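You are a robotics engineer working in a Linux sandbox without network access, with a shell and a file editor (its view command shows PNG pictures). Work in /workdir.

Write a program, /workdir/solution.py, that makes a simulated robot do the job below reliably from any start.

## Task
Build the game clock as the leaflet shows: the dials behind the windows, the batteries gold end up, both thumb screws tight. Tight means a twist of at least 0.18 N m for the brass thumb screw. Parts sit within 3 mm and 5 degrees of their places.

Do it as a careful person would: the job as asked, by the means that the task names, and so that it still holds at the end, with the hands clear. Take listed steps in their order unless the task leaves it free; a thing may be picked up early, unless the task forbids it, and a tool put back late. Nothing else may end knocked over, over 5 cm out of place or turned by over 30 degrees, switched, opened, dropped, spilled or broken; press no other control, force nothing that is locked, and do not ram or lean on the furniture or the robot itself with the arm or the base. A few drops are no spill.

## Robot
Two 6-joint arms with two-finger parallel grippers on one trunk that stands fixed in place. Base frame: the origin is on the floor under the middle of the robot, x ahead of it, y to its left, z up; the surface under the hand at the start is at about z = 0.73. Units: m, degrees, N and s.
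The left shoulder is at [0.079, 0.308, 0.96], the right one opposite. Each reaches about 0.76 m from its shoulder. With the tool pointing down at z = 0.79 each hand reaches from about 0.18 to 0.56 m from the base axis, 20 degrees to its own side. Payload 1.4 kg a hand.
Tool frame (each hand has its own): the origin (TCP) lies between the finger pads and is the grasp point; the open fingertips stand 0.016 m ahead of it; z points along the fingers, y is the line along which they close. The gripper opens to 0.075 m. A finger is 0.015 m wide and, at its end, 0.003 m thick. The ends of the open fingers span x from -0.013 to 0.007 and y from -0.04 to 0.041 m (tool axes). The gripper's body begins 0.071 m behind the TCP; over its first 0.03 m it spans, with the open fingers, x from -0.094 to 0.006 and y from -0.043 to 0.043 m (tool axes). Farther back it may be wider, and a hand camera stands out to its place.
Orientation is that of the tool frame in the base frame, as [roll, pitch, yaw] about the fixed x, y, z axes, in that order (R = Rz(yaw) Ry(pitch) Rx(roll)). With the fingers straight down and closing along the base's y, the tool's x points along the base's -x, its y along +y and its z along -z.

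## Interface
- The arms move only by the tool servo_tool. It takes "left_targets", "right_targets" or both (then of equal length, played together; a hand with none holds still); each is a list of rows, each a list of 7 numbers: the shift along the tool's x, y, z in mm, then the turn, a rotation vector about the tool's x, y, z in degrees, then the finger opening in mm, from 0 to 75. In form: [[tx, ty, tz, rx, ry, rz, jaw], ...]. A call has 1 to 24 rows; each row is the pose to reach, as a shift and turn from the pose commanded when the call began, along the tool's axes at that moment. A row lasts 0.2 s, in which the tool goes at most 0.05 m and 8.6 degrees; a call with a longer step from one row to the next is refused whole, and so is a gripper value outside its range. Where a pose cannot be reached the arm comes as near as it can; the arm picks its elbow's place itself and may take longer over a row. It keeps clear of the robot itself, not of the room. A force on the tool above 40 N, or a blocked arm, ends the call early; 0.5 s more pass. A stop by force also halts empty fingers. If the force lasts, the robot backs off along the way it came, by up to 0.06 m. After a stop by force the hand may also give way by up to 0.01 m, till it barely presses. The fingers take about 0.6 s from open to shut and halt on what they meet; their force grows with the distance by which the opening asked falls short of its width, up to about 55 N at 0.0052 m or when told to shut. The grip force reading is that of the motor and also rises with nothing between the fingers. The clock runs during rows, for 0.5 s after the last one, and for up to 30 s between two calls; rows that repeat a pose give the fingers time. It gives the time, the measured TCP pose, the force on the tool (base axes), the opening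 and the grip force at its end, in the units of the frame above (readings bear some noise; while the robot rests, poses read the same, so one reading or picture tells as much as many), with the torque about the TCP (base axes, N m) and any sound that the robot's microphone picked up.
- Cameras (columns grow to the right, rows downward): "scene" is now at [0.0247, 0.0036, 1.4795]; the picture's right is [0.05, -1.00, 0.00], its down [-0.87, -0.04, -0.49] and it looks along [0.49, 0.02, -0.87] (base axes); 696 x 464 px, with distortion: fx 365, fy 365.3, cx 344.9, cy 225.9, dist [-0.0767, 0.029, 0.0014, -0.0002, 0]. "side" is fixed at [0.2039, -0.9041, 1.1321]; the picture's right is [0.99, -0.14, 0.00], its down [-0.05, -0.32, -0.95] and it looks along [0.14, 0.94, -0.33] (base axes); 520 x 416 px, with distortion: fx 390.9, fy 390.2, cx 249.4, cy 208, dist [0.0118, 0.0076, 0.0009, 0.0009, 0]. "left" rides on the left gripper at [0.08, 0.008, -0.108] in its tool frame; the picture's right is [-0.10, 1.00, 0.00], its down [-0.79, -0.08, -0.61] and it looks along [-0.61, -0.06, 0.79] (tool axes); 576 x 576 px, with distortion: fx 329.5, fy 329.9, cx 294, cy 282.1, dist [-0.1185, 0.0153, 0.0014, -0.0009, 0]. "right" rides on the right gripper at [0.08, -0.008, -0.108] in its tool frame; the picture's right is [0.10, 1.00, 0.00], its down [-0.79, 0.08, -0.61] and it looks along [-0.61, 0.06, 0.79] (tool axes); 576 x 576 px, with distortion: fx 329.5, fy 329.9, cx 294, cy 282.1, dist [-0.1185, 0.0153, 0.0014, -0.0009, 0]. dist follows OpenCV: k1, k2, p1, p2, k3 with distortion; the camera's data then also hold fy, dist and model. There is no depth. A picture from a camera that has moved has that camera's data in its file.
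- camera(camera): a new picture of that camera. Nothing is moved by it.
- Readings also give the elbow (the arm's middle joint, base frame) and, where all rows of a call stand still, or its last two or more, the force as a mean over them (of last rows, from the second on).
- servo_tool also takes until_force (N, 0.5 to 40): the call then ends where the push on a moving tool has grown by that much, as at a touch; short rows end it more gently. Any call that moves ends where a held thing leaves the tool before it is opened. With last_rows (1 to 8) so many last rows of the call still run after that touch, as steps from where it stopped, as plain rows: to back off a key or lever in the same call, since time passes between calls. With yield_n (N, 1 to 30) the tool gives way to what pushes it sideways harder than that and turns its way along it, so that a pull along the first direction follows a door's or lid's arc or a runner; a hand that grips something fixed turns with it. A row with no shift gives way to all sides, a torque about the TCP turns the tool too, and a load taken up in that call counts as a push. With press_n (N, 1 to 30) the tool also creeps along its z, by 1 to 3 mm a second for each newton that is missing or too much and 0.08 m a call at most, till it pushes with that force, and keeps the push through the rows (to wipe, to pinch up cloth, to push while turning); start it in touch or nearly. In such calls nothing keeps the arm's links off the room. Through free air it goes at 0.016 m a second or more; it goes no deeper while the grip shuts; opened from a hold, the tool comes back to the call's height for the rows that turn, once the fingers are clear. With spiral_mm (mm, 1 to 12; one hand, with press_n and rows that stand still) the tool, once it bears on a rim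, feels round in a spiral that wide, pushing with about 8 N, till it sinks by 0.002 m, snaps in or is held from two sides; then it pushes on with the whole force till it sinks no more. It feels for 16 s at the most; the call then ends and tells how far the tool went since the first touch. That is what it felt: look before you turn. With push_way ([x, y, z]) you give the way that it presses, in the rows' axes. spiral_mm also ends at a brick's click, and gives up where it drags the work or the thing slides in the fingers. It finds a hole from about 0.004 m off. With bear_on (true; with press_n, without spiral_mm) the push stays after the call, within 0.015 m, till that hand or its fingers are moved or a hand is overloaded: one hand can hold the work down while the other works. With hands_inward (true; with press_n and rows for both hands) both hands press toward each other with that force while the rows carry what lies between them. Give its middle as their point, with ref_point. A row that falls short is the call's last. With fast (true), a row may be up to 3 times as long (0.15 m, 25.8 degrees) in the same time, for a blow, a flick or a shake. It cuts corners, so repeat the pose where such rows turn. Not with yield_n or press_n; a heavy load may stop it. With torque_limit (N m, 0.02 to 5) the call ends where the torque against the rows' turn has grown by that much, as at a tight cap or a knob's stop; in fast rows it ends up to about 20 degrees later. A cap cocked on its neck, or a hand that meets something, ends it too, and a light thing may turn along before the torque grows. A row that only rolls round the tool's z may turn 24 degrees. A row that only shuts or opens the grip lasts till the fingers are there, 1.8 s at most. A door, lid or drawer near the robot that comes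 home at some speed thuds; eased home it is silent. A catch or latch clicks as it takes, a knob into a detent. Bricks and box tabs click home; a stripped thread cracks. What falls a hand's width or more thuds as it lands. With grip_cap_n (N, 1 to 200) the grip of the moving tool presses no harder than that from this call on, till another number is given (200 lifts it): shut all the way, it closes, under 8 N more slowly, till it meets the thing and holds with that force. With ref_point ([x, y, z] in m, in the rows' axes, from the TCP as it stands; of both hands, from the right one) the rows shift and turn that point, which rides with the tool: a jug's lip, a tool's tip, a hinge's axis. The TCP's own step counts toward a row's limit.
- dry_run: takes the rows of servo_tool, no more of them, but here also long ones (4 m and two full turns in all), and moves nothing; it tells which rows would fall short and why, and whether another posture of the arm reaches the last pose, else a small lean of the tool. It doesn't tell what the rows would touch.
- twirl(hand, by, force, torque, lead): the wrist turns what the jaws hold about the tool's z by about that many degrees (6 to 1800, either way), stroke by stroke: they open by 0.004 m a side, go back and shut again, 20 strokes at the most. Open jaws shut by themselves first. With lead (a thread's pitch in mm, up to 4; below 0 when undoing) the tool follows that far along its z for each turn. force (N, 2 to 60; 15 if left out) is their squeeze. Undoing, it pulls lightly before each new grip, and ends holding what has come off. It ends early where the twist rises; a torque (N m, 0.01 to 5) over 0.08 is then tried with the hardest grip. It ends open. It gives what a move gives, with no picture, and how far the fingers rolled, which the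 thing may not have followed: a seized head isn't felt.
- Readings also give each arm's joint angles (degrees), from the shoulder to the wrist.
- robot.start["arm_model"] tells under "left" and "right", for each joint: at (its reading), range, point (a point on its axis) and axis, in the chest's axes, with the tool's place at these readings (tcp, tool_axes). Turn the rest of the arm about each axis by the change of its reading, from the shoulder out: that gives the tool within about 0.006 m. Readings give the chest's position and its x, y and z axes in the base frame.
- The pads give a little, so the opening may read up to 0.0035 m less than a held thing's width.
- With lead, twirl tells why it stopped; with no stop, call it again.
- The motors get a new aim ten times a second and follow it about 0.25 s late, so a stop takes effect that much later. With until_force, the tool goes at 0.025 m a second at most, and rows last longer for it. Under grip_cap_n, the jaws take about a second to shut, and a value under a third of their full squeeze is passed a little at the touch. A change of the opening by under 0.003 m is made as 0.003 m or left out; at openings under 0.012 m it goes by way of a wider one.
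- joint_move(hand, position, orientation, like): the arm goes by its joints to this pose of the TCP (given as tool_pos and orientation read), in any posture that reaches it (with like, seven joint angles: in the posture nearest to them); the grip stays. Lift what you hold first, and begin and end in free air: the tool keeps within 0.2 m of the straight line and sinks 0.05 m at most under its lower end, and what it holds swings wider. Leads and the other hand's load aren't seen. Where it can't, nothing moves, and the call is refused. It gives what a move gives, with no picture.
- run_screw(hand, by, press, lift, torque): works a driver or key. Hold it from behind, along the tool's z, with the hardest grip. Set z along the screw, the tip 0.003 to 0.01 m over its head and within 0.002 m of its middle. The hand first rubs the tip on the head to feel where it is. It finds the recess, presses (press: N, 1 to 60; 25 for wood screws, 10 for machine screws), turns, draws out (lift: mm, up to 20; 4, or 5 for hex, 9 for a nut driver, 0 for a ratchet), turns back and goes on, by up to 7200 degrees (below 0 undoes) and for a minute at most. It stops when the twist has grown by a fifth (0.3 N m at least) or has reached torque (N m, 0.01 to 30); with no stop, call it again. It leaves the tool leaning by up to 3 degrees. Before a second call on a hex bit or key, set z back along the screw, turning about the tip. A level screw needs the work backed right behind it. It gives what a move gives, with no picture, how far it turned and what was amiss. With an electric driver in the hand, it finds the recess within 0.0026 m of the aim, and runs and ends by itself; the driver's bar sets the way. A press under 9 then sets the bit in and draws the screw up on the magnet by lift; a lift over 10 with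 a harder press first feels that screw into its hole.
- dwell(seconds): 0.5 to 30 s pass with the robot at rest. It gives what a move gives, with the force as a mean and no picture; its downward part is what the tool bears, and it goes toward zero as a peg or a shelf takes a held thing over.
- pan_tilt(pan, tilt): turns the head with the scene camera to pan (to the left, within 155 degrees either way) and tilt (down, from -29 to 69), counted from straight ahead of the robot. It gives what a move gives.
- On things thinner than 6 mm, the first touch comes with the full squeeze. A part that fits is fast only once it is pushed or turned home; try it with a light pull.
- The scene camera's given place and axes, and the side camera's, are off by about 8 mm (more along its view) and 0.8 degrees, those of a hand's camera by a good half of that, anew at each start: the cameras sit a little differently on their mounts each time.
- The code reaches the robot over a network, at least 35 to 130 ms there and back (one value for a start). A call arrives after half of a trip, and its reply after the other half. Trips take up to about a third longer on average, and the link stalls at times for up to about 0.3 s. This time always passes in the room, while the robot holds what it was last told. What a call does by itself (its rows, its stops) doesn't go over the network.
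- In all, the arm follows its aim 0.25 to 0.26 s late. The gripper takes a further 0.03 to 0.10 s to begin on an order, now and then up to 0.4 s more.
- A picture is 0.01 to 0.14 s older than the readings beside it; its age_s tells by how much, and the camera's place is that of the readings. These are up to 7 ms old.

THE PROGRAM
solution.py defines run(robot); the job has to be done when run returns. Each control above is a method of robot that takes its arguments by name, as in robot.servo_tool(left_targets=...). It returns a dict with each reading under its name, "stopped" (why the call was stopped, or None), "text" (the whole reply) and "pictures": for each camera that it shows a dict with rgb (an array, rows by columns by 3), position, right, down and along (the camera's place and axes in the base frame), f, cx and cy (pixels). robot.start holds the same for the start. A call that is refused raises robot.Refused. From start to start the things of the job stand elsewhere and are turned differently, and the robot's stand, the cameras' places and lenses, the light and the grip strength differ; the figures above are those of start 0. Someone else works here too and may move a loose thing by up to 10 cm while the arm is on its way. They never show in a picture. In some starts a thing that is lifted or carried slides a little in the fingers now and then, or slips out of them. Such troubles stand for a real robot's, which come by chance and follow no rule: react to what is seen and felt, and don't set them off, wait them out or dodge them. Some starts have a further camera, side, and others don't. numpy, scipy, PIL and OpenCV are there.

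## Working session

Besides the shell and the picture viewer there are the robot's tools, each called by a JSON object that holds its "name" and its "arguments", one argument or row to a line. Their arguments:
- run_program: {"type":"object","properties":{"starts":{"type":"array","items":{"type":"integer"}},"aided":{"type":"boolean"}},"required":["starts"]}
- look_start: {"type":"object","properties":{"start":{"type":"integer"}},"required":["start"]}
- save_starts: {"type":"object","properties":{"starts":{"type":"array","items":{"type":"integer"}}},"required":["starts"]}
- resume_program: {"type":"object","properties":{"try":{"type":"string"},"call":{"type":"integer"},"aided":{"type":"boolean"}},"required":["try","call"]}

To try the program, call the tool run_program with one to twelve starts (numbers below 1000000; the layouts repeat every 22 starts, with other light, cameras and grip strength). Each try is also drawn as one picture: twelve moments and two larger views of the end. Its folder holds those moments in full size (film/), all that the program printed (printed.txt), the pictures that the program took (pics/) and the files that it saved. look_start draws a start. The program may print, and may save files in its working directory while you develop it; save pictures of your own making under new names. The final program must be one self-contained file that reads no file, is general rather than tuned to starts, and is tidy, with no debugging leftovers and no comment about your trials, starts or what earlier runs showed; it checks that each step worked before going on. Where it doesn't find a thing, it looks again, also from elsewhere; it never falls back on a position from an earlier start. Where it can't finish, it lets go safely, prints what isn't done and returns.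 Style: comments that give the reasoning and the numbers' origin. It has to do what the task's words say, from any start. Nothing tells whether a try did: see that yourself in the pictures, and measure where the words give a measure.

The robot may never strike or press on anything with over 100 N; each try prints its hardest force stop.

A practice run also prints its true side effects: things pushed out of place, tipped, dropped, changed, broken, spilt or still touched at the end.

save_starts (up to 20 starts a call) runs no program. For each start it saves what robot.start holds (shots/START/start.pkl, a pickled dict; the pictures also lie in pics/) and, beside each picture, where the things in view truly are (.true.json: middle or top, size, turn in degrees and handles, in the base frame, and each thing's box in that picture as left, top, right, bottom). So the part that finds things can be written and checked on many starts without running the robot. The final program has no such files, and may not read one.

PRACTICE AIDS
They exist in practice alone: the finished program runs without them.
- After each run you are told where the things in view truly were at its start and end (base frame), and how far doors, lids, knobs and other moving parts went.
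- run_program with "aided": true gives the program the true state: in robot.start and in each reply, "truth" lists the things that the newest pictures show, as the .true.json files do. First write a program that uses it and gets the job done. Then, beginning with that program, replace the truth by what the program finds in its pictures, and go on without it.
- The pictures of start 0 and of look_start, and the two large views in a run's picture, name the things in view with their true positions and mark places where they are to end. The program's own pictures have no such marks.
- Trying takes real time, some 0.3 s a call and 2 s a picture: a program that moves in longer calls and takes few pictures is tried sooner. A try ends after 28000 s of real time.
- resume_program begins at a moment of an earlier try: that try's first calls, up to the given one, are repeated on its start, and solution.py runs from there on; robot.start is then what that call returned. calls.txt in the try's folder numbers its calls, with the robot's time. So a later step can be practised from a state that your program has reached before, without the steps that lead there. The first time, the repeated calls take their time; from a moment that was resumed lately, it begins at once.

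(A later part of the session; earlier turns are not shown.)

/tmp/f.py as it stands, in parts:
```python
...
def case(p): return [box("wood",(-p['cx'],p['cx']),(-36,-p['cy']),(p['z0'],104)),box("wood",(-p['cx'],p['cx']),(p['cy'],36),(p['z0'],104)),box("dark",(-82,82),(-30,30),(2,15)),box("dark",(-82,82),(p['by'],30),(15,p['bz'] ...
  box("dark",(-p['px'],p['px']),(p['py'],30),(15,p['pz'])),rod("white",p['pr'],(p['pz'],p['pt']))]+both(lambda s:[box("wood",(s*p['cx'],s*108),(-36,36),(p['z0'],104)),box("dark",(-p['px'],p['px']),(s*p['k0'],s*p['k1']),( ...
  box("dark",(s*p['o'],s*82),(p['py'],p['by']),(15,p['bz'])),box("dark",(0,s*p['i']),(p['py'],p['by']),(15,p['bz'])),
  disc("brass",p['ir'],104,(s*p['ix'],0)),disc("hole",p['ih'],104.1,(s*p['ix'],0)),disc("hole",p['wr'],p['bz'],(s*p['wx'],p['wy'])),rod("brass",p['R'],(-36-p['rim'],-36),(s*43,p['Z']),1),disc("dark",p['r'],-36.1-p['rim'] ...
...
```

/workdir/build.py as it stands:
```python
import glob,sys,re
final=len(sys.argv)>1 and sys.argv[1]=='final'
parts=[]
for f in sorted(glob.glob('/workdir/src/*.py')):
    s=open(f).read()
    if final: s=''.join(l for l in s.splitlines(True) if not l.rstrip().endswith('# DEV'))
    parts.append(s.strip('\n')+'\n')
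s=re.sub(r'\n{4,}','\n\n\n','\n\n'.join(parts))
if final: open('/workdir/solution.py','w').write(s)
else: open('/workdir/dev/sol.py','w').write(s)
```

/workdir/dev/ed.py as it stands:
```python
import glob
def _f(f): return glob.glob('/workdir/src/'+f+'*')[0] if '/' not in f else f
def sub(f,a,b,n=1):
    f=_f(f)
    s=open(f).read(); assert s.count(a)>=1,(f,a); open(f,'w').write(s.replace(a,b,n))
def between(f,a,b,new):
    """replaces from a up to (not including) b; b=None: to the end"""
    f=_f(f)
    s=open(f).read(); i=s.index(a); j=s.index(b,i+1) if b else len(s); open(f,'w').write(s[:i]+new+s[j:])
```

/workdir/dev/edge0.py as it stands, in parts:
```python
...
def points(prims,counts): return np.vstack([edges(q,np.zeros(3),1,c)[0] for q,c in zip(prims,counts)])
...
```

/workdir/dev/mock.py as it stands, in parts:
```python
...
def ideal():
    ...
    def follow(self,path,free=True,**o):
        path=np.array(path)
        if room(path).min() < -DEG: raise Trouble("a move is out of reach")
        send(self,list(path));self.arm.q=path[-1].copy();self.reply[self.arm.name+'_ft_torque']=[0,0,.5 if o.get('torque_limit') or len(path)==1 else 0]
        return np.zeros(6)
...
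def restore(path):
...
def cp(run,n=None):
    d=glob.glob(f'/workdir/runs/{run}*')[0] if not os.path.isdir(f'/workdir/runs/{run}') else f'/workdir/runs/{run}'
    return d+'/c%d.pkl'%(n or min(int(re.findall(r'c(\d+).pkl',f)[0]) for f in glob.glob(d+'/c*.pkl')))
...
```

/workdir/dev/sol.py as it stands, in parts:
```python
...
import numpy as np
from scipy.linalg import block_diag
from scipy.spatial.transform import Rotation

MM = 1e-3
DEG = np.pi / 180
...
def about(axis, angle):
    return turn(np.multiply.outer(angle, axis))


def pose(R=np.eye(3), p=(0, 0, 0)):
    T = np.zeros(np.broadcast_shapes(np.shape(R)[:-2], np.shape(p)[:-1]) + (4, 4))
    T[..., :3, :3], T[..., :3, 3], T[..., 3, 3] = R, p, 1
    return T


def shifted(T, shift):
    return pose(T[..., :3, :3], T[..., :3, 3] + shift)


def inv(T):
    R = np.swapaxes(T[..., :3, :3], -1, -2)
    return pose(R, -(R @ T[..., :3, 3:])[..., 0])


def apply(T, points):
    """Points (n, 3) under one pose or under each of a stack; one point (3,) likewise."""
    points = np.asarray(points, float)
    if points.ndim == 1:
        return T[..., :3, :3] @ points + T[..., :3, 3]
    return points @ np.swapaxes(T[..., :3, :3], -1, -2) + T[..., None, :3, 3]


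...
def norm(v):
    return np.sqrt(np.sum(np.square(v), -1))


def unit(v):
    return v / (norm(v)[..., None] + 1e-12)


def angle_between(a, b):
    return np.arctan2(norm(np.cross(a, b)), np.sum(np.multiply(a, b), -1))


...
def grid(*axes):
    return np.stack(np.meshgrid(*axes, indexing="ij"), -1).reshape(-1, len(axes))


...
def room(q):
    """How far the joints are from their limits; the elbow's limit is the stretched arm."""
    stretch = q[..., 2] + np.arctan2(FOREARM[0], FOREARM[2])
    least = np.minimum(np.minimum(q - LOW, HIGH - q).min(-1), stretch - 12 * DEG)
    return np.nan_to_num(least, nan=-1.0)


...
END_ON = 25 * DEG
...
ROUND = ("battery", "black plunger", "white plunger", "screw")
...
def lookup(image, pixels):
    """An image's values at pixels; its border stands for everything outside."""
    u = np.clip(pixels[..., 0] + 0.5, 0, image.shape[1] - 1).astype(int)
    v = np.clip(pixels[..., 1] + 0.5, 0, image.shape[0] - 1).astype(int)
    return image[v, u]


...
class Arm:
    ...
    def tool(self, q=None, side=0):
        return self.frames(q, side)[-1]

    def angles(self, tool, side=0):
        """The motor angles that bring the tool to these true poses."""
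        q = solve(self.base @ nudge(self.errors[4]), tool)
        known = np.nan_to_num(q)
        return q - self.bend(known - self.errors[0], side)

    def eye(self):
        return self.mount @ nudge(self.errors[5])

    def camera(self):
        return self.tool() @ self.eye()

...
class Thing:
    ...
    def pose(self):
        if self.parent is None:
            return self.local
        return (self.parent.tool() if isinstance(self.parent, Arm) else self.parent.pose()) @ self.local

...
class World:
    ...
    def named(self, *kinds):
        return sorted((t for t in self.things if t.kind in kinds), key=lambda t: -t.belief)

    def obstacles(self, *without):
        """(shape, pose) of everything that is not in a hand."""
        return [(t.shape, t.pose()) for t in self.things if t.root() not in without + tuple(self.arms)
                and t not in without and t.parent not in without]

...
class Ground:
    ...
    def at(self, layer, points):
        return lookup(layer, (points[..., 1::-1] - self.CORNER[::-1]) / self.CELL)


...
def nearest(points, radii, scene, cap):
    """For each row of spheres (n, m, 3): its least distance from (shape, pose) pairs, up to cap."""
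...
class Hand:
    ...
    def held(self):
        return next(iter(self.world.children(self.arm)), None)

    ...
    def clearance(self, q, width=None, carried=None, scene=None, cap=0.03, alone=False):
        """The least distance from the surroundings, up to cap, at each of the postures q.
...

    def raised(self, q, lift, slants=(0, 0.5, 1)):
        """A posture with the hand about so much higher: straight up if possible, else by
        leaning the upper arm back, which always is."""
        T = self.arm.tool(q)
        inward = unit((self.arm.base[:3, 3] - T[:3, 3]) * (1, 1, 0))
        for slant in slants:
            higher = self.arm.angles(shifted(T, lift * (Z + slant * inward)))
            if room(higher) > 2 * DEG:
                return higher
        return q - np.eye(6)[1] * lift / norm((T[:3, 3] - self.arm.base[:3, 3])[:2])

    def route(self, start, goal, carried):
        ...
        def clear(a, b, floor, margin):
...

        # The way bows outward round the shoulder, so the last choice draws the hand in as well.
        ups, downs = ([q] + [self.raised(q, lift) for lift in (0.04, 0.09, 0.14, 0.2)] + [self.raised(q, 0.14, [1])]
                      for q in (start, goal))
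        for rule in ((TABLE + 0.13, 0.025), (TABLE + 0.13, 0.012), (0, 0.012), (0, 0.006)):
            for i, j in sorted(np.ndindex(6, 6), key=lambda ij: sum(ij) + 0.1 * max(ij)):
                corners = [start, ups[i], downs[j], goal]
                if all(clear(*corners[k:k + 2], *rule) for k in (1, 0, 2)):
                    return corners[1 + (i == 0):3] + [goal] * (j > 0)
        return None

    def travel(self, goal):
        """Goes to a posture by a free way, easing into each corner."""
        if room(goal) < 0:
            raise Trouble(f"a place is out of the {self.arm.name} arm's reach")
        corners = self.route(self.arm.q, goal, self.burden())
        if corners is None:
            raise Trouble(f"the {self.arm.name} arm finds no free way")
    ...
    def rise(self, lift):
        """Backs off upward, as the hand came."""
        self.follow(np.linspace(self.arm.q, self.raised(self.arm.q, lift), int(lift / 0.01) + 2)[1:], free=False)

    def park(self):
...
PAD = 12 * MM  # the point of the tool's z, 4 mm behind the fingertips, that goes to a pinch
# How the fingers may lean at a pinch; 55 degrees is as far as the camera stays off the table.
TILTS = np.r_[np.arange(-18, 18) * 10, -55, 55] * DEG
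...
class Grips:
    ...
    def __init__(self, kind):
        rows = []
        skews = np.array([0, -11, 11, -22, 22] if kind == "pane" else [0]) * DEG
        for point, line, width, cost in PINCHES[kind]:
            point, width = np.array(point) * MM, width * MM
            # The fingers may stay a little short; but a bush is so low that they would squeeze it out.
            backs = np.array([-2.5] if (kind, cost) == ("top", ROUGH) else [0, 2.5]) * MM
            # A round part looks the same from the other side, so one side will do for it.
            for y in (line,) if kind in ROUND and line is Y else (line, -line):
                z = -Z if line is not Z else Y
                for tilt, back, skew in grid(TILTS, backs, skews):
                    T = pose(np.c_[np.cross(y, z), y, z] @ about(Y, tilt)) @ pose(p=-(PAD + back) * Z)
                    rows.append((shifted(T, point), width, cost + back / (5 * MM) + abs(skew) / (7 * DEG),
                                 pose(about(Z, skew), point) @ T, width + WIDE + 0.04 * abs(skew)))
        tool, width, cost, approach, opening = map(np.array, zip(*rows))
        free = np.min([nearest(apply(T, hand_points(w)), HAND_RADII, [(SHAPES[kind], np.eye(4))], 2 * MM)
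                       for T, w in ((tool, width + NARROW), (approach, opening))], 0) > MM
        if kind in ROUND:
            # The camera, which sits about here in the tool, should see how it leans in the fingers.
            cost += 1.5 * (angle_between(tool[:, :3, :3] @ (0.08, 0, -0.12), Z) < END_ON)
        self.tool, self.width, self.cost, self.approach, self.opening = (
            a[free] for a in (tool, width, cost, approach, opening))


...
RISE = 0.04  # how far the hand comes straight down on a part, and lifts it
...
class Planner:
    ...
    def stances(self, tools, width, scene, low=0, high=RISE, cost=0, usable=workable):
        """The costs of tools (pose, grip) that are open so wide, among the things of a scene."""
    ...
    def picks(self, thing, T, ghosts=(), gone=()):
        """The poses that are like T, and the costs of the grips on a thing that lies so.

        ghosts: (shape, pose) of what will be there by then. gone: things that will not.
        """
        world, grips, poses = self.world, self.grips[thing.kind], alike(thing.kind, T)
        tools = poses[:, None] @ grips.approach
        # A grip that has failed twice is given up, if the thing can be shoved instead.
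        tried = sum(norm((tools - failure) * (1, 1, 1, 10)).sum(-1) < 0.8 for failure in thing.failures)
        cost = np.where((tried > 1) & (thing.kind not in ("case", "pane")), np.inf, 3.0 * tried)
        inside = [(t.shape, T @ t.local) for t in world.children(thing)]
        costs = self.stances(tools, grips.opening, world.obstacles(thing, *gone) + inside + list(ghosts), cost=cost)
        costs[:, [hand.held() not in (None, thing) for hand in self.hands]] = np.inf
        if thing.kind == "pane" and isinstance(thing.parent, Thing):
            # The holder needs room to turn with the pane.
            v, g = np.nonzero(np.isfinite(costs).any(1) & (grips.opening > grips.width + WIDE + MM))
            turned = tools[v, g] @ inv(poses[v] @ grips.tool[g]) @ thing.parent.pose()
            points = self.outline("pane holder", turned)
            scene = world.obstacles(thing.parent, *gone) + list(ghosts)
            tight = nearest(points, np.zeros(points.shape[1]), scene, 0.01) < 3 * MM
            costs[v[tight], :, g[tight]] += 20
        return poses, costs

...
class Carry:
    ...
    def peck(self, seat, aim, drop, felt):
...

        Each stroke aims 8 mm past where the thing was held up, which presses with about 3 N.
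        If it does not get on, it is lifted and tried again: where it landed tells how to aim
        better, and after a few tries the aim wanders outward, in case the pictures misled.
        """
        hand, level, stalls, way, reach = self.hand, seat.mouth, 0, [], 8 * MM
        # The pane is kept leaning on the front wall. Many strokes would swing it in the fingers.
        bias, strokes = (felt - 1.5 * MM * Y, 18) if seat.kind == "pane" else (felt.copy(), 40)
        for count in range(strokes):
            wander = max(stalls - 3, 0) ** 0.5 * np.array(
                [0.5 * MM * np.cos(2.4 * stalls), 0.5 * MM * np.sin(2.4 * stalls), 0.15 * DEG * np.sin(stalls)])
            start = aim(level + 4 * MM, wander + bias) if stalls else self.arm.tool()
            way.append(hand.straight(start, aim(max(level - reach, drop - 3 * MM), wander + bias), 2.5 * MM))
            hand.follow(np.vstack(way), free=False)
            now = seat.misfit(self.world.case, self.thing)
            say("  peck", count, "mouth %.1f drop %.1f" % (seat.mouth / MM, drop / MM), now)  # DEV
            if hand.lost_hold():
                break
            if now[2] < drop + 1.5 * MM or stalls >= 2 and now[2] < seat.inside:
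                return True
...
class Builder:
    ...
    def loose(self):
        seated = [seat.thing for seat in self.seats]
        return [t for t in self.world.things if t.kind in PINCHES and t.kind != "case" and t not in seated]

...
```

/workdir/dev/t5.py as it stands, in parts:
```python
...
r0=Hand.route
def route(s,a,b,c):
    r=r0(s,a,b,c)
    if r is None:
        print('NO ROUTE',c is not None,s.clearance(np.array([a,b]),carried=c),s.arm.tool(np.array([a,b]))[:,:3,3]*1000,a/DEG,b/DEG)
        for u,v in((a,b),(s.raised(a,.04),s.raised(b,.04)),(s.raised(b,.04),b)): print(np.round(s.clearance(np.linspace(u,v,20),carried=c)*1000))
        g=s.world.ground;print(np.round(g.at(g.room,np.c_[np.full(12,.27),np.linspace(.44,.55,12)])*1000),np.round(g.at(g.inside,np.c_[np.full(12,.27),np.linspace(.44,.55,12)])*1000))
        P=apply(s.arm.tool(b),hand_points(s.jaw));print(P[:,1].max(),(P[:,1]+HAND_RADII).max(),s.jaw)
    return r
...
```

```bash
cd /workdir/dev; grep -h "no free way" ../runs/04*/log.txt ../runs/039*/log.txt | wc -l; grep -n "ground.at(\|\.at(" ../src/*.py | grep -v "np\.m" | cut -c1-150; python - <<'E'
from ed import *
sub('00',"from scipy.linalg import block_diag\n","from scipy.linalg import block_diag\nfrom scipy.ndimage import map_coordinates\n")
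sub('55',"""        return lookup(layer, (points[..., 1::-1] - self.CORNER[::-1]) / self.CELL)
""","""        cells = (points[..., :2] - self.CORNER) / self.CELL
        return map_coordinates(layer, cells.reshape(-1, 2).T, order=1, mode="nearest").reshape(cells.shape[:-1])
""")
between('60',"    def raised(self, q, lift","    def route(",'''    def raised(self, q, lift, slants=(0, 0.5, 1), spare=8 * DEG):
        """A posture with the hand about so much higher: straight up if that leaves the joints
        enough to spare, else by leaning the upper arm back, which is always possible."""
        T = self.arm.tool(q)
        inward = unit((self.arm.base[:3, 3] - T[:3, 3]) * (1, 1, 0))
        for slant in slants:
            higher = self.arm.angles(shifted(T, lift * (Z + slant * inward)))
            if room(higher) > np.clip(room(q) - DEG, 2 * DEG, spare):
                return higher
        return q - np.eye(6)[1] * lift / norm((T[:3, 3] - self.arm.base[:3, 3])[:2])

''')
sub('60',"""        self.follow(np.linspace(self.arm.q, self.raised(self.arm.q, lift), int(lift / 0.01) + 2)[1:], free=False)
""","""        higher = self.raised(self.arm.q, lift, spare=2 * DEG)
        self.follow(np.linspace(self.arm.q, higher, int(lift / 0.01) + 2)[1:], free=False)
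""")
sub('60',"""                    return corners[1 + (i == 0):3] + [goal] * (j > 0)
        return None
""","""                    return corners[1 + (i == 0):3] + [goal] * (j > 0)
        # In a tight corner, some posture off the straight way may still lead round.
        vias = (ups[1] + downs[1]) / 2 + self.world.rng.normal(0, 20 * DEG, (150, 6))
        for via in vias[self.clearance(vias, carried=carried) > 0.025][:25]:
            corners = [start, ups[1], via, downs[1], goal]
            if all(clear(*corners[k:k + 2], *rule) for k in (0, 3, 2, 1)):
                return corners[1:]
        return None
""")
E
cd ..; python build.py; cd dev; python mock.py 048_start205:454
```

```text
3
../src/50_world.py:416:            for T in poses[self.ground.at(self.ground.inside, apply(poses, shape.middle)) >= 0]:
../src/60_motion.py:97:        walls = world.ground.at(world.ground.room, points) - radii
../src/65_looking.py:27:        return q[ground.at(ground.room, points).min(0) > 0.08]
../src/65_looking.py:67:        beyond = (ground.at(ground.inside, self.spots) < 0) * ground.at(ground.strange, self.spots)
../src/65_looking.py:69:        riddle = (ground.at(ground.apart, self.spots) < 0.01) & (ground.at(ground.inside, self.spots) > 0.02) & \
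../src/65_looking.py:70:            (ground.at(ground.reach, self.spots) < 0.72)
../src/75_planning.py:226:                far = self.world.ground.at(self.world.ground.reach, path[n, :3, 3]) > 0.5
##### 048_start205 ['MISS battery', 'MISS battery', 'MISS black plunger', 'MISS case', 'MISS movement', 'MISS movement', 'MISS pane', 'MISS rocker', 'pane holder [-10.2   1.4  -0.1] yaw 11.8 tilt 0.4 b4', 'MISS top', 'FALSE closed case [ 0.34 -0.14  0.79] b4', 'FALSE black plunger [0.27 0.5  0.74] b3']
black plunger left cost 13.0 None tilt 50/50 skew 0 t 852.9
black plunger left cost 1.6 11 tilt 35/55 skew 0 t 878.9
white plunger right cost 0.0 13 tilt 1/0 skew 0 t 835.3
screw left cost 1.2 11 tilt 15/50 skew 0 t 910.0999999999999
screw right cost 4.6 None tilt 14/14 skew 0 t 864.0999999999997
screw right cost 0.5 17 tilt 36/30 skew 0 t 885.0999999999996
twirl right tilt 0 stroke 150 t 909.8999999999995
twirl right tilt 0 stroke 150 t 929.0999999999993
The clock is built; its screws took over 0.39 and 0.39 N m.
cpu 13
```

```bash
cd /workdir/dev; sed -n 236,262p ../runs/048_start201/log.txt; python vw.py 048_start201 138:130,60,320 140:130,60,320 142:130,60,320 146:130,60,320 153:130,60,320 158:130,60,320 q
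```

```text
  peck 0 mouth 18.7 drop 0.0 [0.2, -0.3, 17.9, -0.2, -0.1, 0.0]
  peck 1 mouth 18.7 drop 0.0 [-0.6, 0.6, 8.9, -0.0, 0.4, 0.0]
  peck 2 mouth 18.7 drop 0.0 [-0.7, -0.3, -1.0, -0.0, 0.5, 0.0]
  hold False False case True [-0.0, -0.0, 0.0, 0.0, -0.0, -0.0]
  depth [-1.1, 1.2, -1.3, 0.0, 0.5, 0.0]
  seated True False 3 [-0.2, 0.6, -1.0, -0.7, -0.1, 0.0]
== the screw (part 10) | call 487 look 135 t 880 cpu 160
screw left cost 1.6 2 tilt 18/50 skew 0 t 879.6
  look 0 True False [-0.2, 0.0, 4.4, -0.3, -7.6, 0.3]
  look 1 True False [-1.8, -0.1, 4.4, -0.4, -2.3, 0.5]
  look 2 True False [-1.6, -0.1, 3.4, -0.5, -1.8, 0.6]
  miss [1.1, -0.8, -0.6, -0.1, -0.1, -0.2]
  width 22.0 of 23.6, 59 N
  hold True False case False [0.6, -0.7, 1.5, -1.5, -2.1, -0.0]
  hold True False case True [2.1, 0.3, -0.3, 0.1, -1.4, 0.0]
  hold False False case True [-0.0, 0.0, 0.0, 0.0, -0.0, -0.0]
  peck 0 mouth 8.9 drop 0.0 [5.9, 0.8, 8.2, 0.4, -1.4, 0.0]
  peck 1 mouth 8.9 drop 0.0 [4.4, -1.4, 8.3, -0.1, -1.3, 0.0]
  hold False False case True [0.0, -0.0, 0.0, 0.0, -0.0, -0.0]
  peck 2 mouth 8.9 drop 0.0 [3.2, -1.6, 8.2, -0.1, -1.4, 0.0]
  peck 3 mouth 8.9 drop 0.0 [3.5, -0.4, 8.4, 0.1, -1.6, 0.0]
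  peck 4 mouth 8.9 drop 0.0 [-1.6, -0.0, 8.4, 0.4, -1.0, 0.0]
  peck 5 mouth 8.9 drop 0.0 [2.3, -1.5, 8.4, -0.1, -1.5, 0.0]
  hold False False case False [0.0, -0.0, -0.0, 0.0, -0.0, -0.0]
  peck 6 mouth 8.9 drop 0.0 [-0.1, 1.4, 8.8, 0.3, -1.1, 0.0]
  peck 7 mouth 8.9 drop 0.0 [-1.5, -0.9, 8.7, 0.0, -1.1, 0.0]
  peck 8 mouth 8.9 drop 0.0 [1.5, 0.2, 8.7, 0.1, -0.9, 0.0]
221 looks
look 138
look 140
look 142
look 146
look 153
look 158
```

View /workdir/v/a.png

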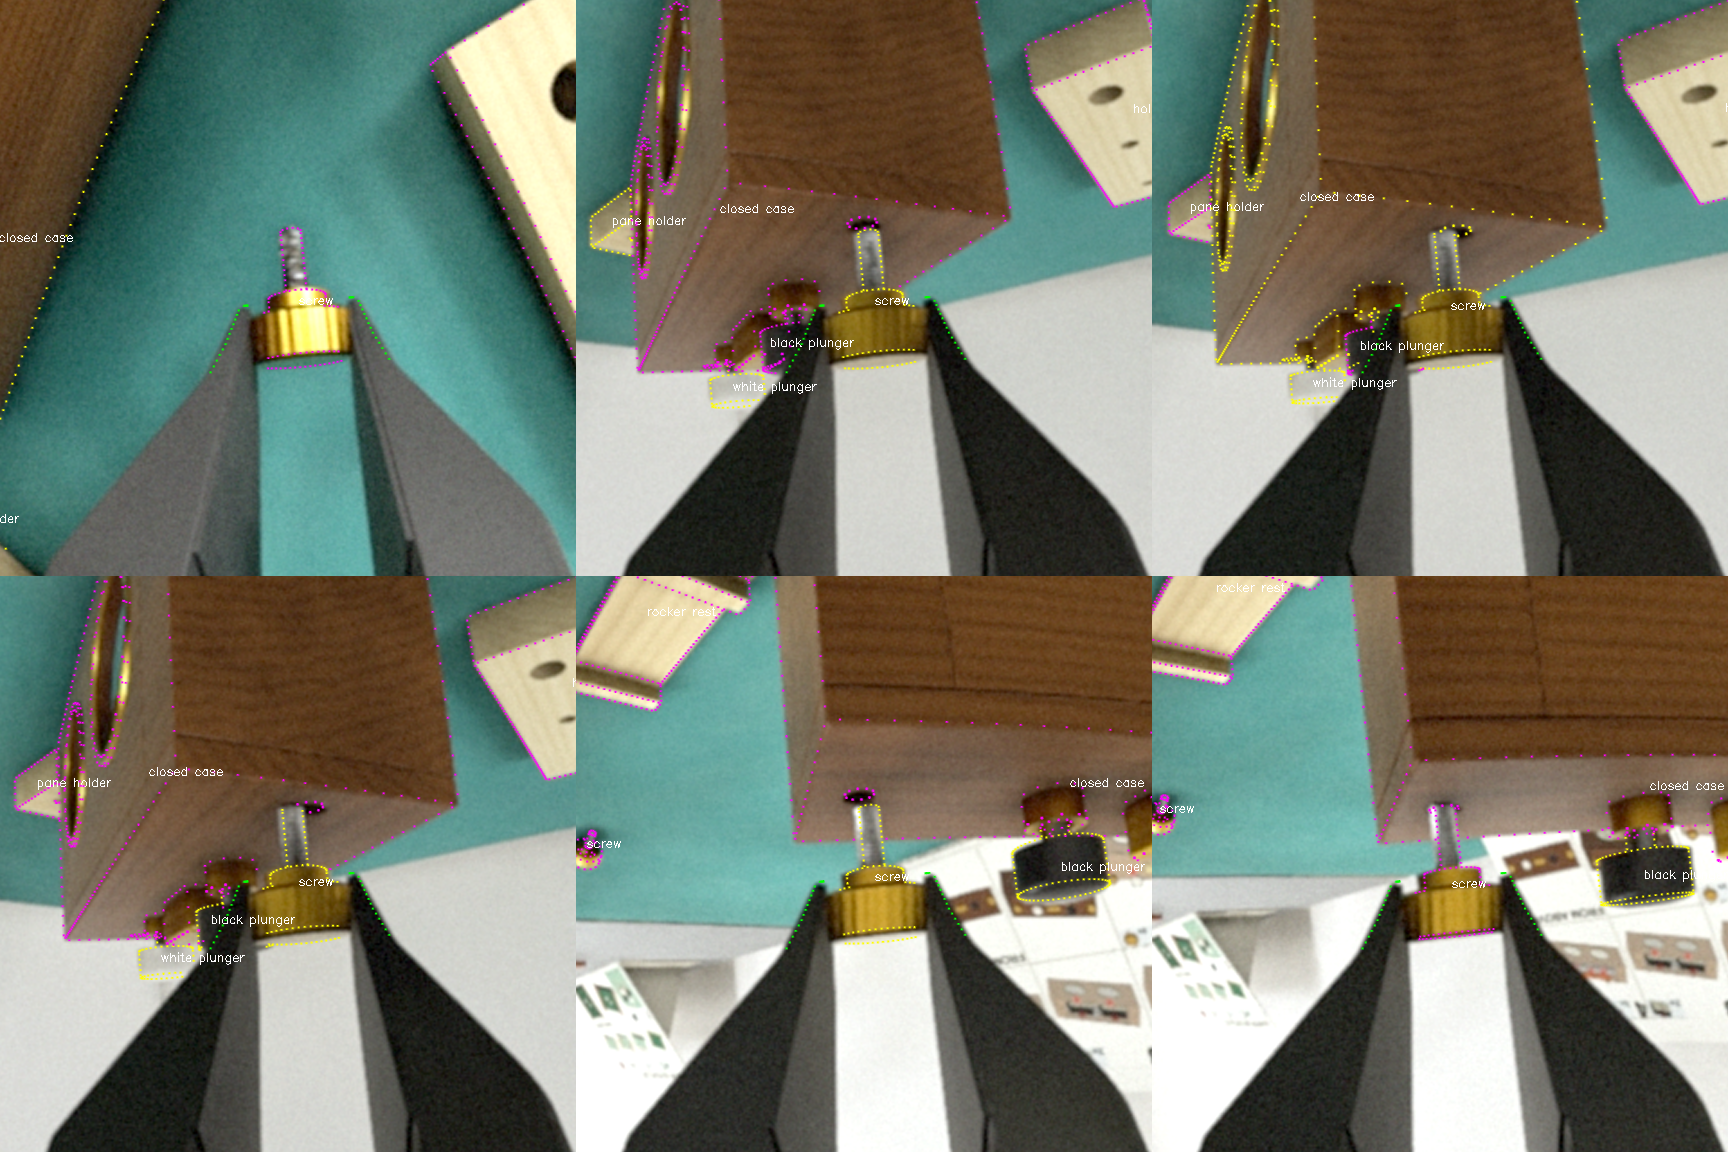

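```bash
cd /workdir/dev; python - <<'E'
from ed import *
sub('55',"cells = (points[..., :2] - self.CORNER) / self.CELL","cells = np.nan_to_num(points[..., :2] - self.CORNER) / self.CELL")
sub('80',"""        for count in range(strokes):
            wander = max(stalls - 3, 0) ** 0.5 * np.array(
                [0.5 * MM * np.cos(2.4 * stalls), 0.5 * MM * np.sin(2.4 * stalls), 0.15 * DEG * np.sin(stalls)])
""","""        # A round part may lean along the pads, which is also the way that the camera judges worst.
        along = np.cross((inv(self.world.case.pose()) @ self.arm.tool())[:3, 1], Z)
        stretch = np.eye(3) + np.outer(along, along) * 0.5 * (1 + hand.balks) * (seat.kind in ROUND)
        for count in range(strokes):
            # Steps of the golden angle fill a disc evenly.
            wander = max(stalls - 3, 0) ** 0.5 * stretch @ np.array(
                [0.5 * MM * np.cos(2.4 * stalls), 0.5 * MM * np.sin(2.4 * stalls), 0.15 * DEG * np.sin(stalls)])
""")
sub('70',"""# How the fingers may lean at a pinch;""","""EYE = np.array([0.08, 0, -0.108])  # about where a hand's camera sits, in the tool frame
# How the fingers may lean at a pinch;""")
sub('70',"""            # The camera, which sits about here in the tool, should see how it leans in the fingers.
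            cost += 1.5 * (angle_between(tool[:, :3, :3] @ (0.08, 0, -0.12), Z) < END_ON)
""","""            # The camera should see how it leans in the fingers.
            cost += 1.5 * (angle_between(tool[:, :3, :3] @ (EYE - PAD * Z), Z) < END_ON)
""")
sub('75',"""        costs = self.stances(tools, grips.opening, world.obstacles(thing, *gone) + inside + list(ghosts), cost=cost)
        costs[:, [hand.held() not in (None, thing) for hand in self.hands]] = np.inf
""","""        scene = world.obstacles(thing, *gone) + list(ghosts)
        costs = self.stances(tools, grips.opening, scene + inside, cost=cost)
        costs[:, [hand.held() not in (None, thing) for hand in self.hands]] = np.inf
        # On the way down, nothing should stand between the thing and the camera.
        v, g = np.nonzero(np.isfinite(costs).any(1))
        sight = apply(tools[v, g], np.linspace(PAD * Z, EYE, 9)[1:]) + np.outer(np.linspace(0, RISE / 2, 9)[1:], Z)
        costs[v, :, g] += 1.5 * (nearest(sight, np.zeros(8), scene, 0.01) < MM)[:, None]
""")
E
cd ..; python build.py; cd dev; python mock.py 048_start203:397 | head -4;  python mock.py 048_start201:419 | head -4; python mock.py 048_start201:343 | head -3; sed -n 1,60p ../runs/033_start19/log.txt | cut -c1-150
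```

```text
##### 048_start203 ['MISS battery', 'MISS battery', 'MISS case', 'MISS movement', 'MISS movement', 'MISS pane', 'MISS rocker', 'pane holder [ 7.5 -0.5  0.2] yaw -11.4 tilt 0.5 b4', 'MISS top', 'FALSE closed case [0.48 0.32 0.79] b4']
black plunger left cost 2.0 22 tilt 10/10 skew 0 t 755.7
white plunger left cost 0.1 21 tilt 10/10 skew 0 t 779.0999999999999
screw right cost 1.9 23 tilt 11/55 skew 0 t 709.5
##### 048_start201 ['MISS battery', 'MISS battery', 'MISS case', 'MISS movement', 'MISS movement', 'MISS pane', 'MISS rocker', 'screw [ 1.8 -7.8 -4. ] yaw 0.0 tilt 6.2 b4', 'MISS top', 'FALSE white plunger [0.66 0.06 0.74] b1', 'FALSE closed case [0.38 0.42 0.79] b4', 'FALSE white plunger [0.65 0.31 0.74] b1']
black plunger left cost 1.5 20 tilt 0/0 skew 0 t 771.6
white plunger left cost 1.1 6 tilt 0/0 skew 0 t 794.0
screw left cost 1.4 2 tilt 15/50 skew 0 t 821.0
##### 048_start201 ['MISS battery', 'MISS case', 'MISS movement', 'MISS movement', 'MISS pane', 'MISS rocker', 'screw [ 1.9 -7.6 -4. ] yaw 0.0 tilt 6.2 b4', 'FALSE pane [0.4  0.4  0.79] b4', 'FALSE rocker [0.38 0.42 0.83] b4', 'FALSE battery [0.34 0.42 0.8 ] b4', 'FALSE white plunger [0.66 0.06 0.74] b1', 'FALSE case [0.38 0.42 0.78] b4', 'FALSE movement [0.35 0.39 0.78] b4', 'FALSE white plunger [0.65 0.31 0.74] b1', 'FALSE movement [0.42 0.43 0.78] b4']
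battery left cost 0.3 18 tilt 0/0 skew 0 t 655.6
top left cost 0.0 0 tilt 0/0 skew 0 t 688.0
   rocker rest 4 [471.  60. 736.] yaw 46 tilt 0
   movement 4 [531.  16. 768.] yaw -141 tilt 0
   battery 4 [507. 204. 755.] yaw 16 tilt 0
   screw 3 [443. 134. 738.] yaw -124 tilt 67
   top 4 [ 364. -324.  744.] yaw -136 tilt 0
   holder 4 [ 238. -131.  741.] yaw -134 tilt 0
   holder 4 [655. 299. 741.] yaw -134 tilt 0
   rocker 4 [335.   6. 734.] yaw 77 tilt 0
   screw 4 [456. -35. 738.] yaw 44 tilt 67
   white plunger 4 [ 513. -287.  749.] yaw -8 tilt 0
   case 4 [ 633. -100.  783.] yaw 12 tilt 0
   battery 3 [408. -75. 755.] yaw -11 tilt 0
   movement 4 [639. 126. 768.] yaw 10 tilt 0
   black plunger 4 [730. 287. 749.] yaw -9 tilt 0
   pane holder 4 [805. 142. 740.] yaw -115 tilt 0
   pane 2 [804. 143. 778.] yaw -115 tilt 1
== finding the case | call 67 look 18 t 128 cpu 26
facing 6.4
== choosing its place | call 67 look 18 t 128 cpu 26
site None [1074.2 1070.  1070. ]
== the pane (part 1) | call 67 look 18 t 128 cpu 34
Trouble: there is no way to bring the pane to its place.
== choosing its place | call 73 look 19 t 150 cpu 34
site None [1074.2 1070.  1070. ]
== the pane (part 1) | call 73 look 19 t 150 cpu 42
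Trouble: there is no way to bring the pane to its place.
== choosing its place | call 76 look 20 t 161 cpu 43
site None [1074.2 1070.  1070. ]
== the pane (part 1) | call 76 look 20 t 161 cpu 50
Trouble: there is no way to bring the pane to its place.
== choosing its place | call 80 look 21 t 176 cpu 51
site None [1074.3 1070.2 1070.2]
== the pane (part 1) | call 80 look 21 t 176 cpu 59
Trouble: there is no way to bring the pane to its place.
== choosing its place | call 84 look 22 t 193 cpu 60
site None [1074.3 1070.2 1070.2]
== the pane (part 1) | call 84 look 22 t 193 cpu 68
Trouble: there is no way to bring the pane to its place.
== choosing its place | call 88 look 23 t 210 cpu 69
site None [1074.2 1070.1 1070.1]
== the pane (part 1) | call 88 look 23 t 210 cpu 76
Trouble: there is no way to bring the pane to its place.
== choosing its place | call 92 look 24 t 226 cpu 77
site None [1074.2 1070.1 1070.1]
== the pane (part 1) | call 92 look 24 t 226 cpu 85
Trouble: there is no way to bring the pane to its place.
== choosing its place | call 95 look 25 t 238 cpu 86
site None [1074.2 1070.1 1070.1]
== the pane (part 1) | call 95 look 25 t 238 cpu 94
Trouble: there is no way to bring the pane to its place.
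== choosing its place | call 99 look 26 t 253 cpu 95
site None [1074.2 1070.1 1070.1]
== the pane (part 1) | call 99 look 26 t 253 cpu 103
Trouble: there is no way to bring the pane to its place.
== choosing its place | call 102 look 27 t 265 cpu 104
site None [1074.2 1070.1 1070.1]
== the pane (part 1) | call 102 look 27 t 265 cpu 112
Trouble: there is no way to bring the pane to its place.
== choosing its place | call 106 look 28 t 280 cpu 112
site None [1074.2 1070.1 1070.1]
```

```bash
cd /workdir/dev; ls ../runs/033_start19 | head -5; cat > t6.py <<'E'
from mock import *
ideal()
b=restore(cp('033_start19',67));w=b.world;p=b.planner
H=w.named('pane holder')[0];T=H.pose()
tips=HAND[HAND[:,2]>15*MM]
for x,y in((88,12),(88,-12),(-88,12),(-88,-12),(86,15),(86,-15)):
    P=apply(T,np.array([x,y,20])*MM);base=b.hands[0].arm.base[:3,3];d=P-base;r=norm(d[:2]);az=np.arctan2(d[1],d[0])
    G=grid(np.arange(-20,21,10),np.arange(40,80,4),np.arange(0,360,15))
    R=np.array([about(Z,az+a*DEG)@about(Y,-l*DEG)@about(Z,ro*DEG)@FLANGE[:3,:3] for a,l,ro in G])
    low=np.array([ (Ri@tips.T).T[(Ri@tips.T)[2].argmin()] for Ri in R])
    tools=pose(R,P-low)
    fixed=w.obstacles(H,*b.loose(),w.named('case')[0])
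    c=p.stances(tools[None],0,fixed,usable=lambda t:t[...,2,2]<0)[0]-3*np.abs(tools[:,2,1])
    print(x,y,'r %.3f'%r,np.isfinite(c).sum(1))
    for i in np.argsort(c[0])[:8]:
        if np.isfinite(c[0,i]):
            q=b.hands[0].arm.angles(tools[i]);print('   ',G[i],'%.2f'%c[0,i],np.round(q/DEG),'room %.1f'%(room(q)/DEG),'clear %.1f'%(1000*b.hands[0].clearance(q[None],0,scene=fixed,alone=True)[0]))
print(b.hands[0].arm.errors/DEG)
E
python t6.py
```

```text
c102.pkl
c106.pkl
c109.pkl
c116.pkl
c67.pkl
88 12 r 0.758 [16  0]
    [20 68 90] 0.45 [ -20.   91.  -54. -105.   19.   99.] room 10.0 clear 9.8
    [20 72 75] 0.54 [ -20.   92.  -54. -110.   20.   82.] room 10.7 clear 6.3
    [-20  72 285] 0.54 [ -18.   92.  -54. -110.  -21.  -81.] room 10.7 clear 6.3
    [-10  72 285] 0.58 [ -21.   92.  -54. -111.   -8.  -77.] room 10.1 clear 6.3
    [10 72 75] 0.58 [ -17.   92.  -54. -111.    7.   78.] room 10.1 clear 6.3
    [10 68 90] 0.74 [ -18.   92.  -56. -106.    7.   94.] room 8.2 clear 9.8
    [-10  72 300] 1.08 [ -21.   92.  -57. -109.   -9.  -62.] room 7.7 clear 5.4
    [10 72 60] 1.09 [ -18.   92.  -57. -109.    8.   63.] room 7.7 clear 5.4
88 -12 r 0.734 [114   0]
    [20 68 60] 0.00 [ -20.   82.  -40. -110.   19.   69.] room 24.7 clear 15.2
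    [20 68 75] 0.00 [ -20.   82.  -37. -113.   19.   84.] room 27.4 clear 13.6
    [20 64 75] 0.00 [ -20.   82.  -40. -105.   18.   85.] room 24.0 clear 20.8
    [20 64 60] 0.00 [ -20.   82.  -44. -102.   18.   70.] room 20.0 clear 22.9
    [10 64 90] 0.00 [ -17.   82.  -38. -109.    6.   94.] room 24.0 clear 17.1
    [10 68 60] 0.00 [ -18.   82.  -39. -112.    7.   64.] room 24.9 clear 15.2
    [10 64 75] 0.00 [ -17.   82.  -41. -107.    7.   79.] room 23.4 clear 20.8
    [10 64 60] 0.00 [ -17.   82.  -44. -104.    7.   64.] room 20.1 clear 22.9
-88 12 r 0.798 [0 0]
-88 -12 r 0.775 [0 0]
86 15 r 0.762 [6 0]
    [20 72 75] 1.31 [ -20.   93.  -57. -108.   20.   82.] room 6.8 clear 6.3
    [-20  72 285] 1.32 [ -18.   93.  -57. -108.  -21.  -81.] room 6.7 clear 6.3
    [20 68 90] 1.41 [ -20.   93.  -58. -103.   19.   99.] room 6.0 clear 9.8
    [-10  72 285] 1.52 [ -21.   94.  -58. -109.   -8.  -77.] room 6.1 clear 6.3
    [10 72 75] 1.53 [ -17.   94.  -58. -109.    7.   78.] room 6.0 clear 6.3
    [10 68 90] 1.81 [ -17.   94.  -60. -104.    7.   94.] room 4.6 clear 9.8
86 -15 r 0.732 [125   0]
    [20 68 60] 0.00 [ -20.   81.  -38. -111.   19.   69.] room 26.5 clear 15.2
    [20 68 75] 0.00 [ -20.   81.  -35. -114.   19.   84.] room 29.2 clear 13.6
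    [20 64 75] 0.00 [ -20.   81.  -38. -106.   18.   85.] room 25.9 clear 20.8
    [20 64 60] 0.00 [ -20.   81.  -42. -103.   18.   70.] room 22.1 clear 22.9
    [20 60 75] 0.00 [-19.  81. -43. -98.  17.  86.] room 20.9 clear 22.9
    [10 64 90] 0.00 [ -17.   81.  -36. -110.    6.   94.] room 24.0 clear 17.1
    [10 68 75] 0.00 [ -17.   82.  -35. -115.    7.   79.] room 28.7 clear 13.6
    [10 64 60] 0.00 [ -17.   81.  -42. -105.    7.   64.] room 22.2 clear 22.9
[[ 0.62  0.31 -0.35  0.5   0.59 -0.49]
 [ 0.    0.21  0.06  2.13  2.51 -0.15]
 [-0.18 -0.05  0.01  0.   -0.06 -0.07]
 [-0.    0.    0.   -0.    0.   -0.  ]
 [ 0.   -0.03 -0.04  0.03 -0.33  0.  ]
 [-0.2  -0.03  0.36 -0.22 -0.29  0.37]]
```

```bash
cd /workdir; cat src/10_geometry.py | sed -n 1,75p; sed -n 1,75p src/30_shapes.py
```

```text
# ------------------------------------------------------------------------------- geometry
# A pose is a 4 x 4 matrix; a small motion is (shift, rotation vector). Most take stacks.

def turn(vector):
    vector = np.asarray(vector, float)
    return Rotation.from_rotvec(vector.reshape(-1, 3)).as_matrix().reshape(vector.shape + (3,))


def about(axis, angle):
    return turn(np.multiply.outer(angle, axis))


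def pose(R=np.eye(3), p=(0, 0, 0)):
    T = np.zeros(np.broadcast_shapes(np.shape(R)[:-2], np.shape(p)[:-1]) + (4, 4))
    T[..., :3, :3], T[..., :3, 3], T[..., 3, 3] = R, p, 1
    return T


def shifted(T, shift):
    return pose(T[..., :3, :3], T[..., :3, 3] + shift)


def inv(T):
    R = np.swapaxes(T[..., :3, :3], -1, -2)
    return pose(R, -(R @ T[..., :3, 3:])[..., 0])


def apply(T, points):
    """Points (n, 3) under one pose or under each of a stack; one point (3,) likewise."""
    points = np.asarray(points, float)
    if points.ndim == 1:
        return T[..., :3, :3] @ points + T[..., :3, 3]
    return points @ np.swapaxes(T[..., :3, :3], -1, -2) + T[..., None, :3, 3]


def nudge(motion):
    return pose(turn(motion[..., 3:]), motion[..., :3])


def gap(A, B):
    """The motion in A's axes that leads from A to B."""
    D = inv(A) @ B
    return np.concatenate([D[..., :3, 3], Rotation.from_matrix(D[..., :3, :3]).as_rotvec()], -1)


def adjoint(T):
    """Carries a small motion from the axes of T into those of its parent."""
    R = T[:3, :3]
    return np.block([[R, np.cross(T[:3, 3], R.T).T], [np.zeros((3, 3)), R]])


def norm(v):
    return np.sqrt(np.sum(np.square(v), -1))


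def unit(v):
    return v / (norm(v)[..., None] + 1e-12)


def angle_between(a, b):
    return np.arctan2(norm(np.cross(a, b)), np.sum(np.multiply(a, b), -1))


def swing(a, b):
    """The least rotation that takes direction a to direction b."""
    return about(unit(np.cross(a, b)), angle_between(a, b))


def spread(shift, rotation):
    """Covariance of a small motion from standard deviations in mm and degrees."""
    return np.diag(np.r_[np.broadcast_to(shift, 3) * MM, np.broadcast_to(rotation, 3) * DEG] ** 2)


def grid(*axes):
    return np.stack(np.meshgrid(*axes, indexing="ij"), -1).reshape(-1, len(axes))
# --------------------------------------------------------------------------------- shapes

# Colours as a white-balanced hand camera shows them when the table's green reads 85.
PAINT = {"table": (37, 85, 85), "wood": (72, 40, 23), "pine": (170, 155, 120),
         "brass": (125, 98, 18), "orange": (145, 58, 17), "red": (135, 30, 30),
         "blue": (9, 29, 80), "dark": (24, 25, 28), "white": (178, 180, 180),
         "hole": (5, 5, 5), "steel": (45, 62, 62), "thread": (120, 120, 115), "slot": (95, 80, 60),
         "glass": (120, 135, 140), "bezel": (70, 80, 15), "stem": (45, 62, 62)}
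COLOURS = list(PAINT)
UNSEEN = len(COLOURS)  # the label of pixels that tell nothing
# Seen this nearly end on, a round part's side mirrors the table and its head hides its shank.
END_ON = 25 * DEG


def box(colour, x, y, z, solid=True):
    span = np.sort([x, y, z], 1) * MM
    return span.mean(1), np.diff(span)[:, 0] / 2, (0, 1, 2), False, COLOURS.index(colour), solid


def rod(colour, radius, span, at=(0, 0), axis=2, solid=True):
    """A cylinder along z or y. Its numbers are kept in an order that puts the axis last."""
    return (np.r_[at, np.mean(span)] * MM, np.array([radius, radius, np.ptp(span) / 2]) * MM,
            (0, 1, 2) if axis == 2 else (0, 2, 1), True, COLOURS.index(colour), solid)


def disc(colour, radius, level, at=(0, 0), axis=2):
    """A hole or a ring, drawn as a film on the face that lies at this level."""
    return rod(colour, radius, (level - 0.1, level + 0.1), at, axis, solid=False)


class Shape:
    """A union of boxes and cylinders."""

    def __init__(self, pieces):
        self.centre, self.half, self.order, self.round, self.colour, self.solid = map(
            np.array, zip(*pieces))
        self.back = np.argsort(self.order, 1)
        every = np.arange(len(pieces))
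        self.corners = np.stack([self.place(every, c) for c in grid(*[(-1, 1)] * 3)], 1)
        self.low, self.high = self.corners.min((0, 1)), self.corners.max((0, 1))
        self.middle, self.radius = (self.low + self.high) / 2, norm(self.high - self.low) / 2
        self.skin, self.normal, self.tint, self.area = self.surface(self.radius / 9)
        self.body = self.surface(max(self.radius / 7, 3 * MM), rims=True)[0]

    def place(self, piece, u):
        """Points of pieces, from coordinates that run from -1 to 1 across each."""
        return np.take_along_axis(self.centre[piece] + self.half[piece] * u, self.back[piece], -1)

    def surface(self, step, rims=False):
        """Points on the outside, with their normals, colours and the area each stands for."""
        piece, spots, normals, areas = [], [], [], []
        for i, half in enumerate(self.half):
            counts = np.maximum(np.round(2 * half / step), 1).astype(int)
            ticks = [np.linspace(-1, 1, n + 1) if rims else (np.arange(n) + 0.5) * 2 / n - 1
                     for n in counts]
            cell = 2 * half / counts
            faces = []
            for k in (2,) if self.round[i] else range(3):
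                for side in (-1, 1):
                    u = grid(*ticks[:k], [side], *ticks[k + 1:])
                    u = u[norm(u[:, :2]) <= 1] if self.round[i] else u
                    faces.append((u, np.eye(3)[k] * side + 0 * u, cell.prod() / cell[k]))
            if self.round[i]:
                n = max(8, 3 * counts[0])
                a, z = grid(np.arange(n) * 2 * np.pi / n, ticks[2]).T
                u = np.c_[np.cos(a), np.sin(a), z]
                faces.append((u, u * (1, 1, 0), 2 * np.pi * half[0] / n * cell[2]))
            for u, normal, area in faces:
                piece += [i] * len(u)
                areas += [area] * len(u)
                spots.append(u)
                normals.append(normal[:, self.back[i]])
        piece, normals = np.array(piece), np.vstack(normals)
        points = self.place(piece, np.vstack(spots))
        outside = self.distances(points + normals * 0.02 * MM).min(-1) > 0
```

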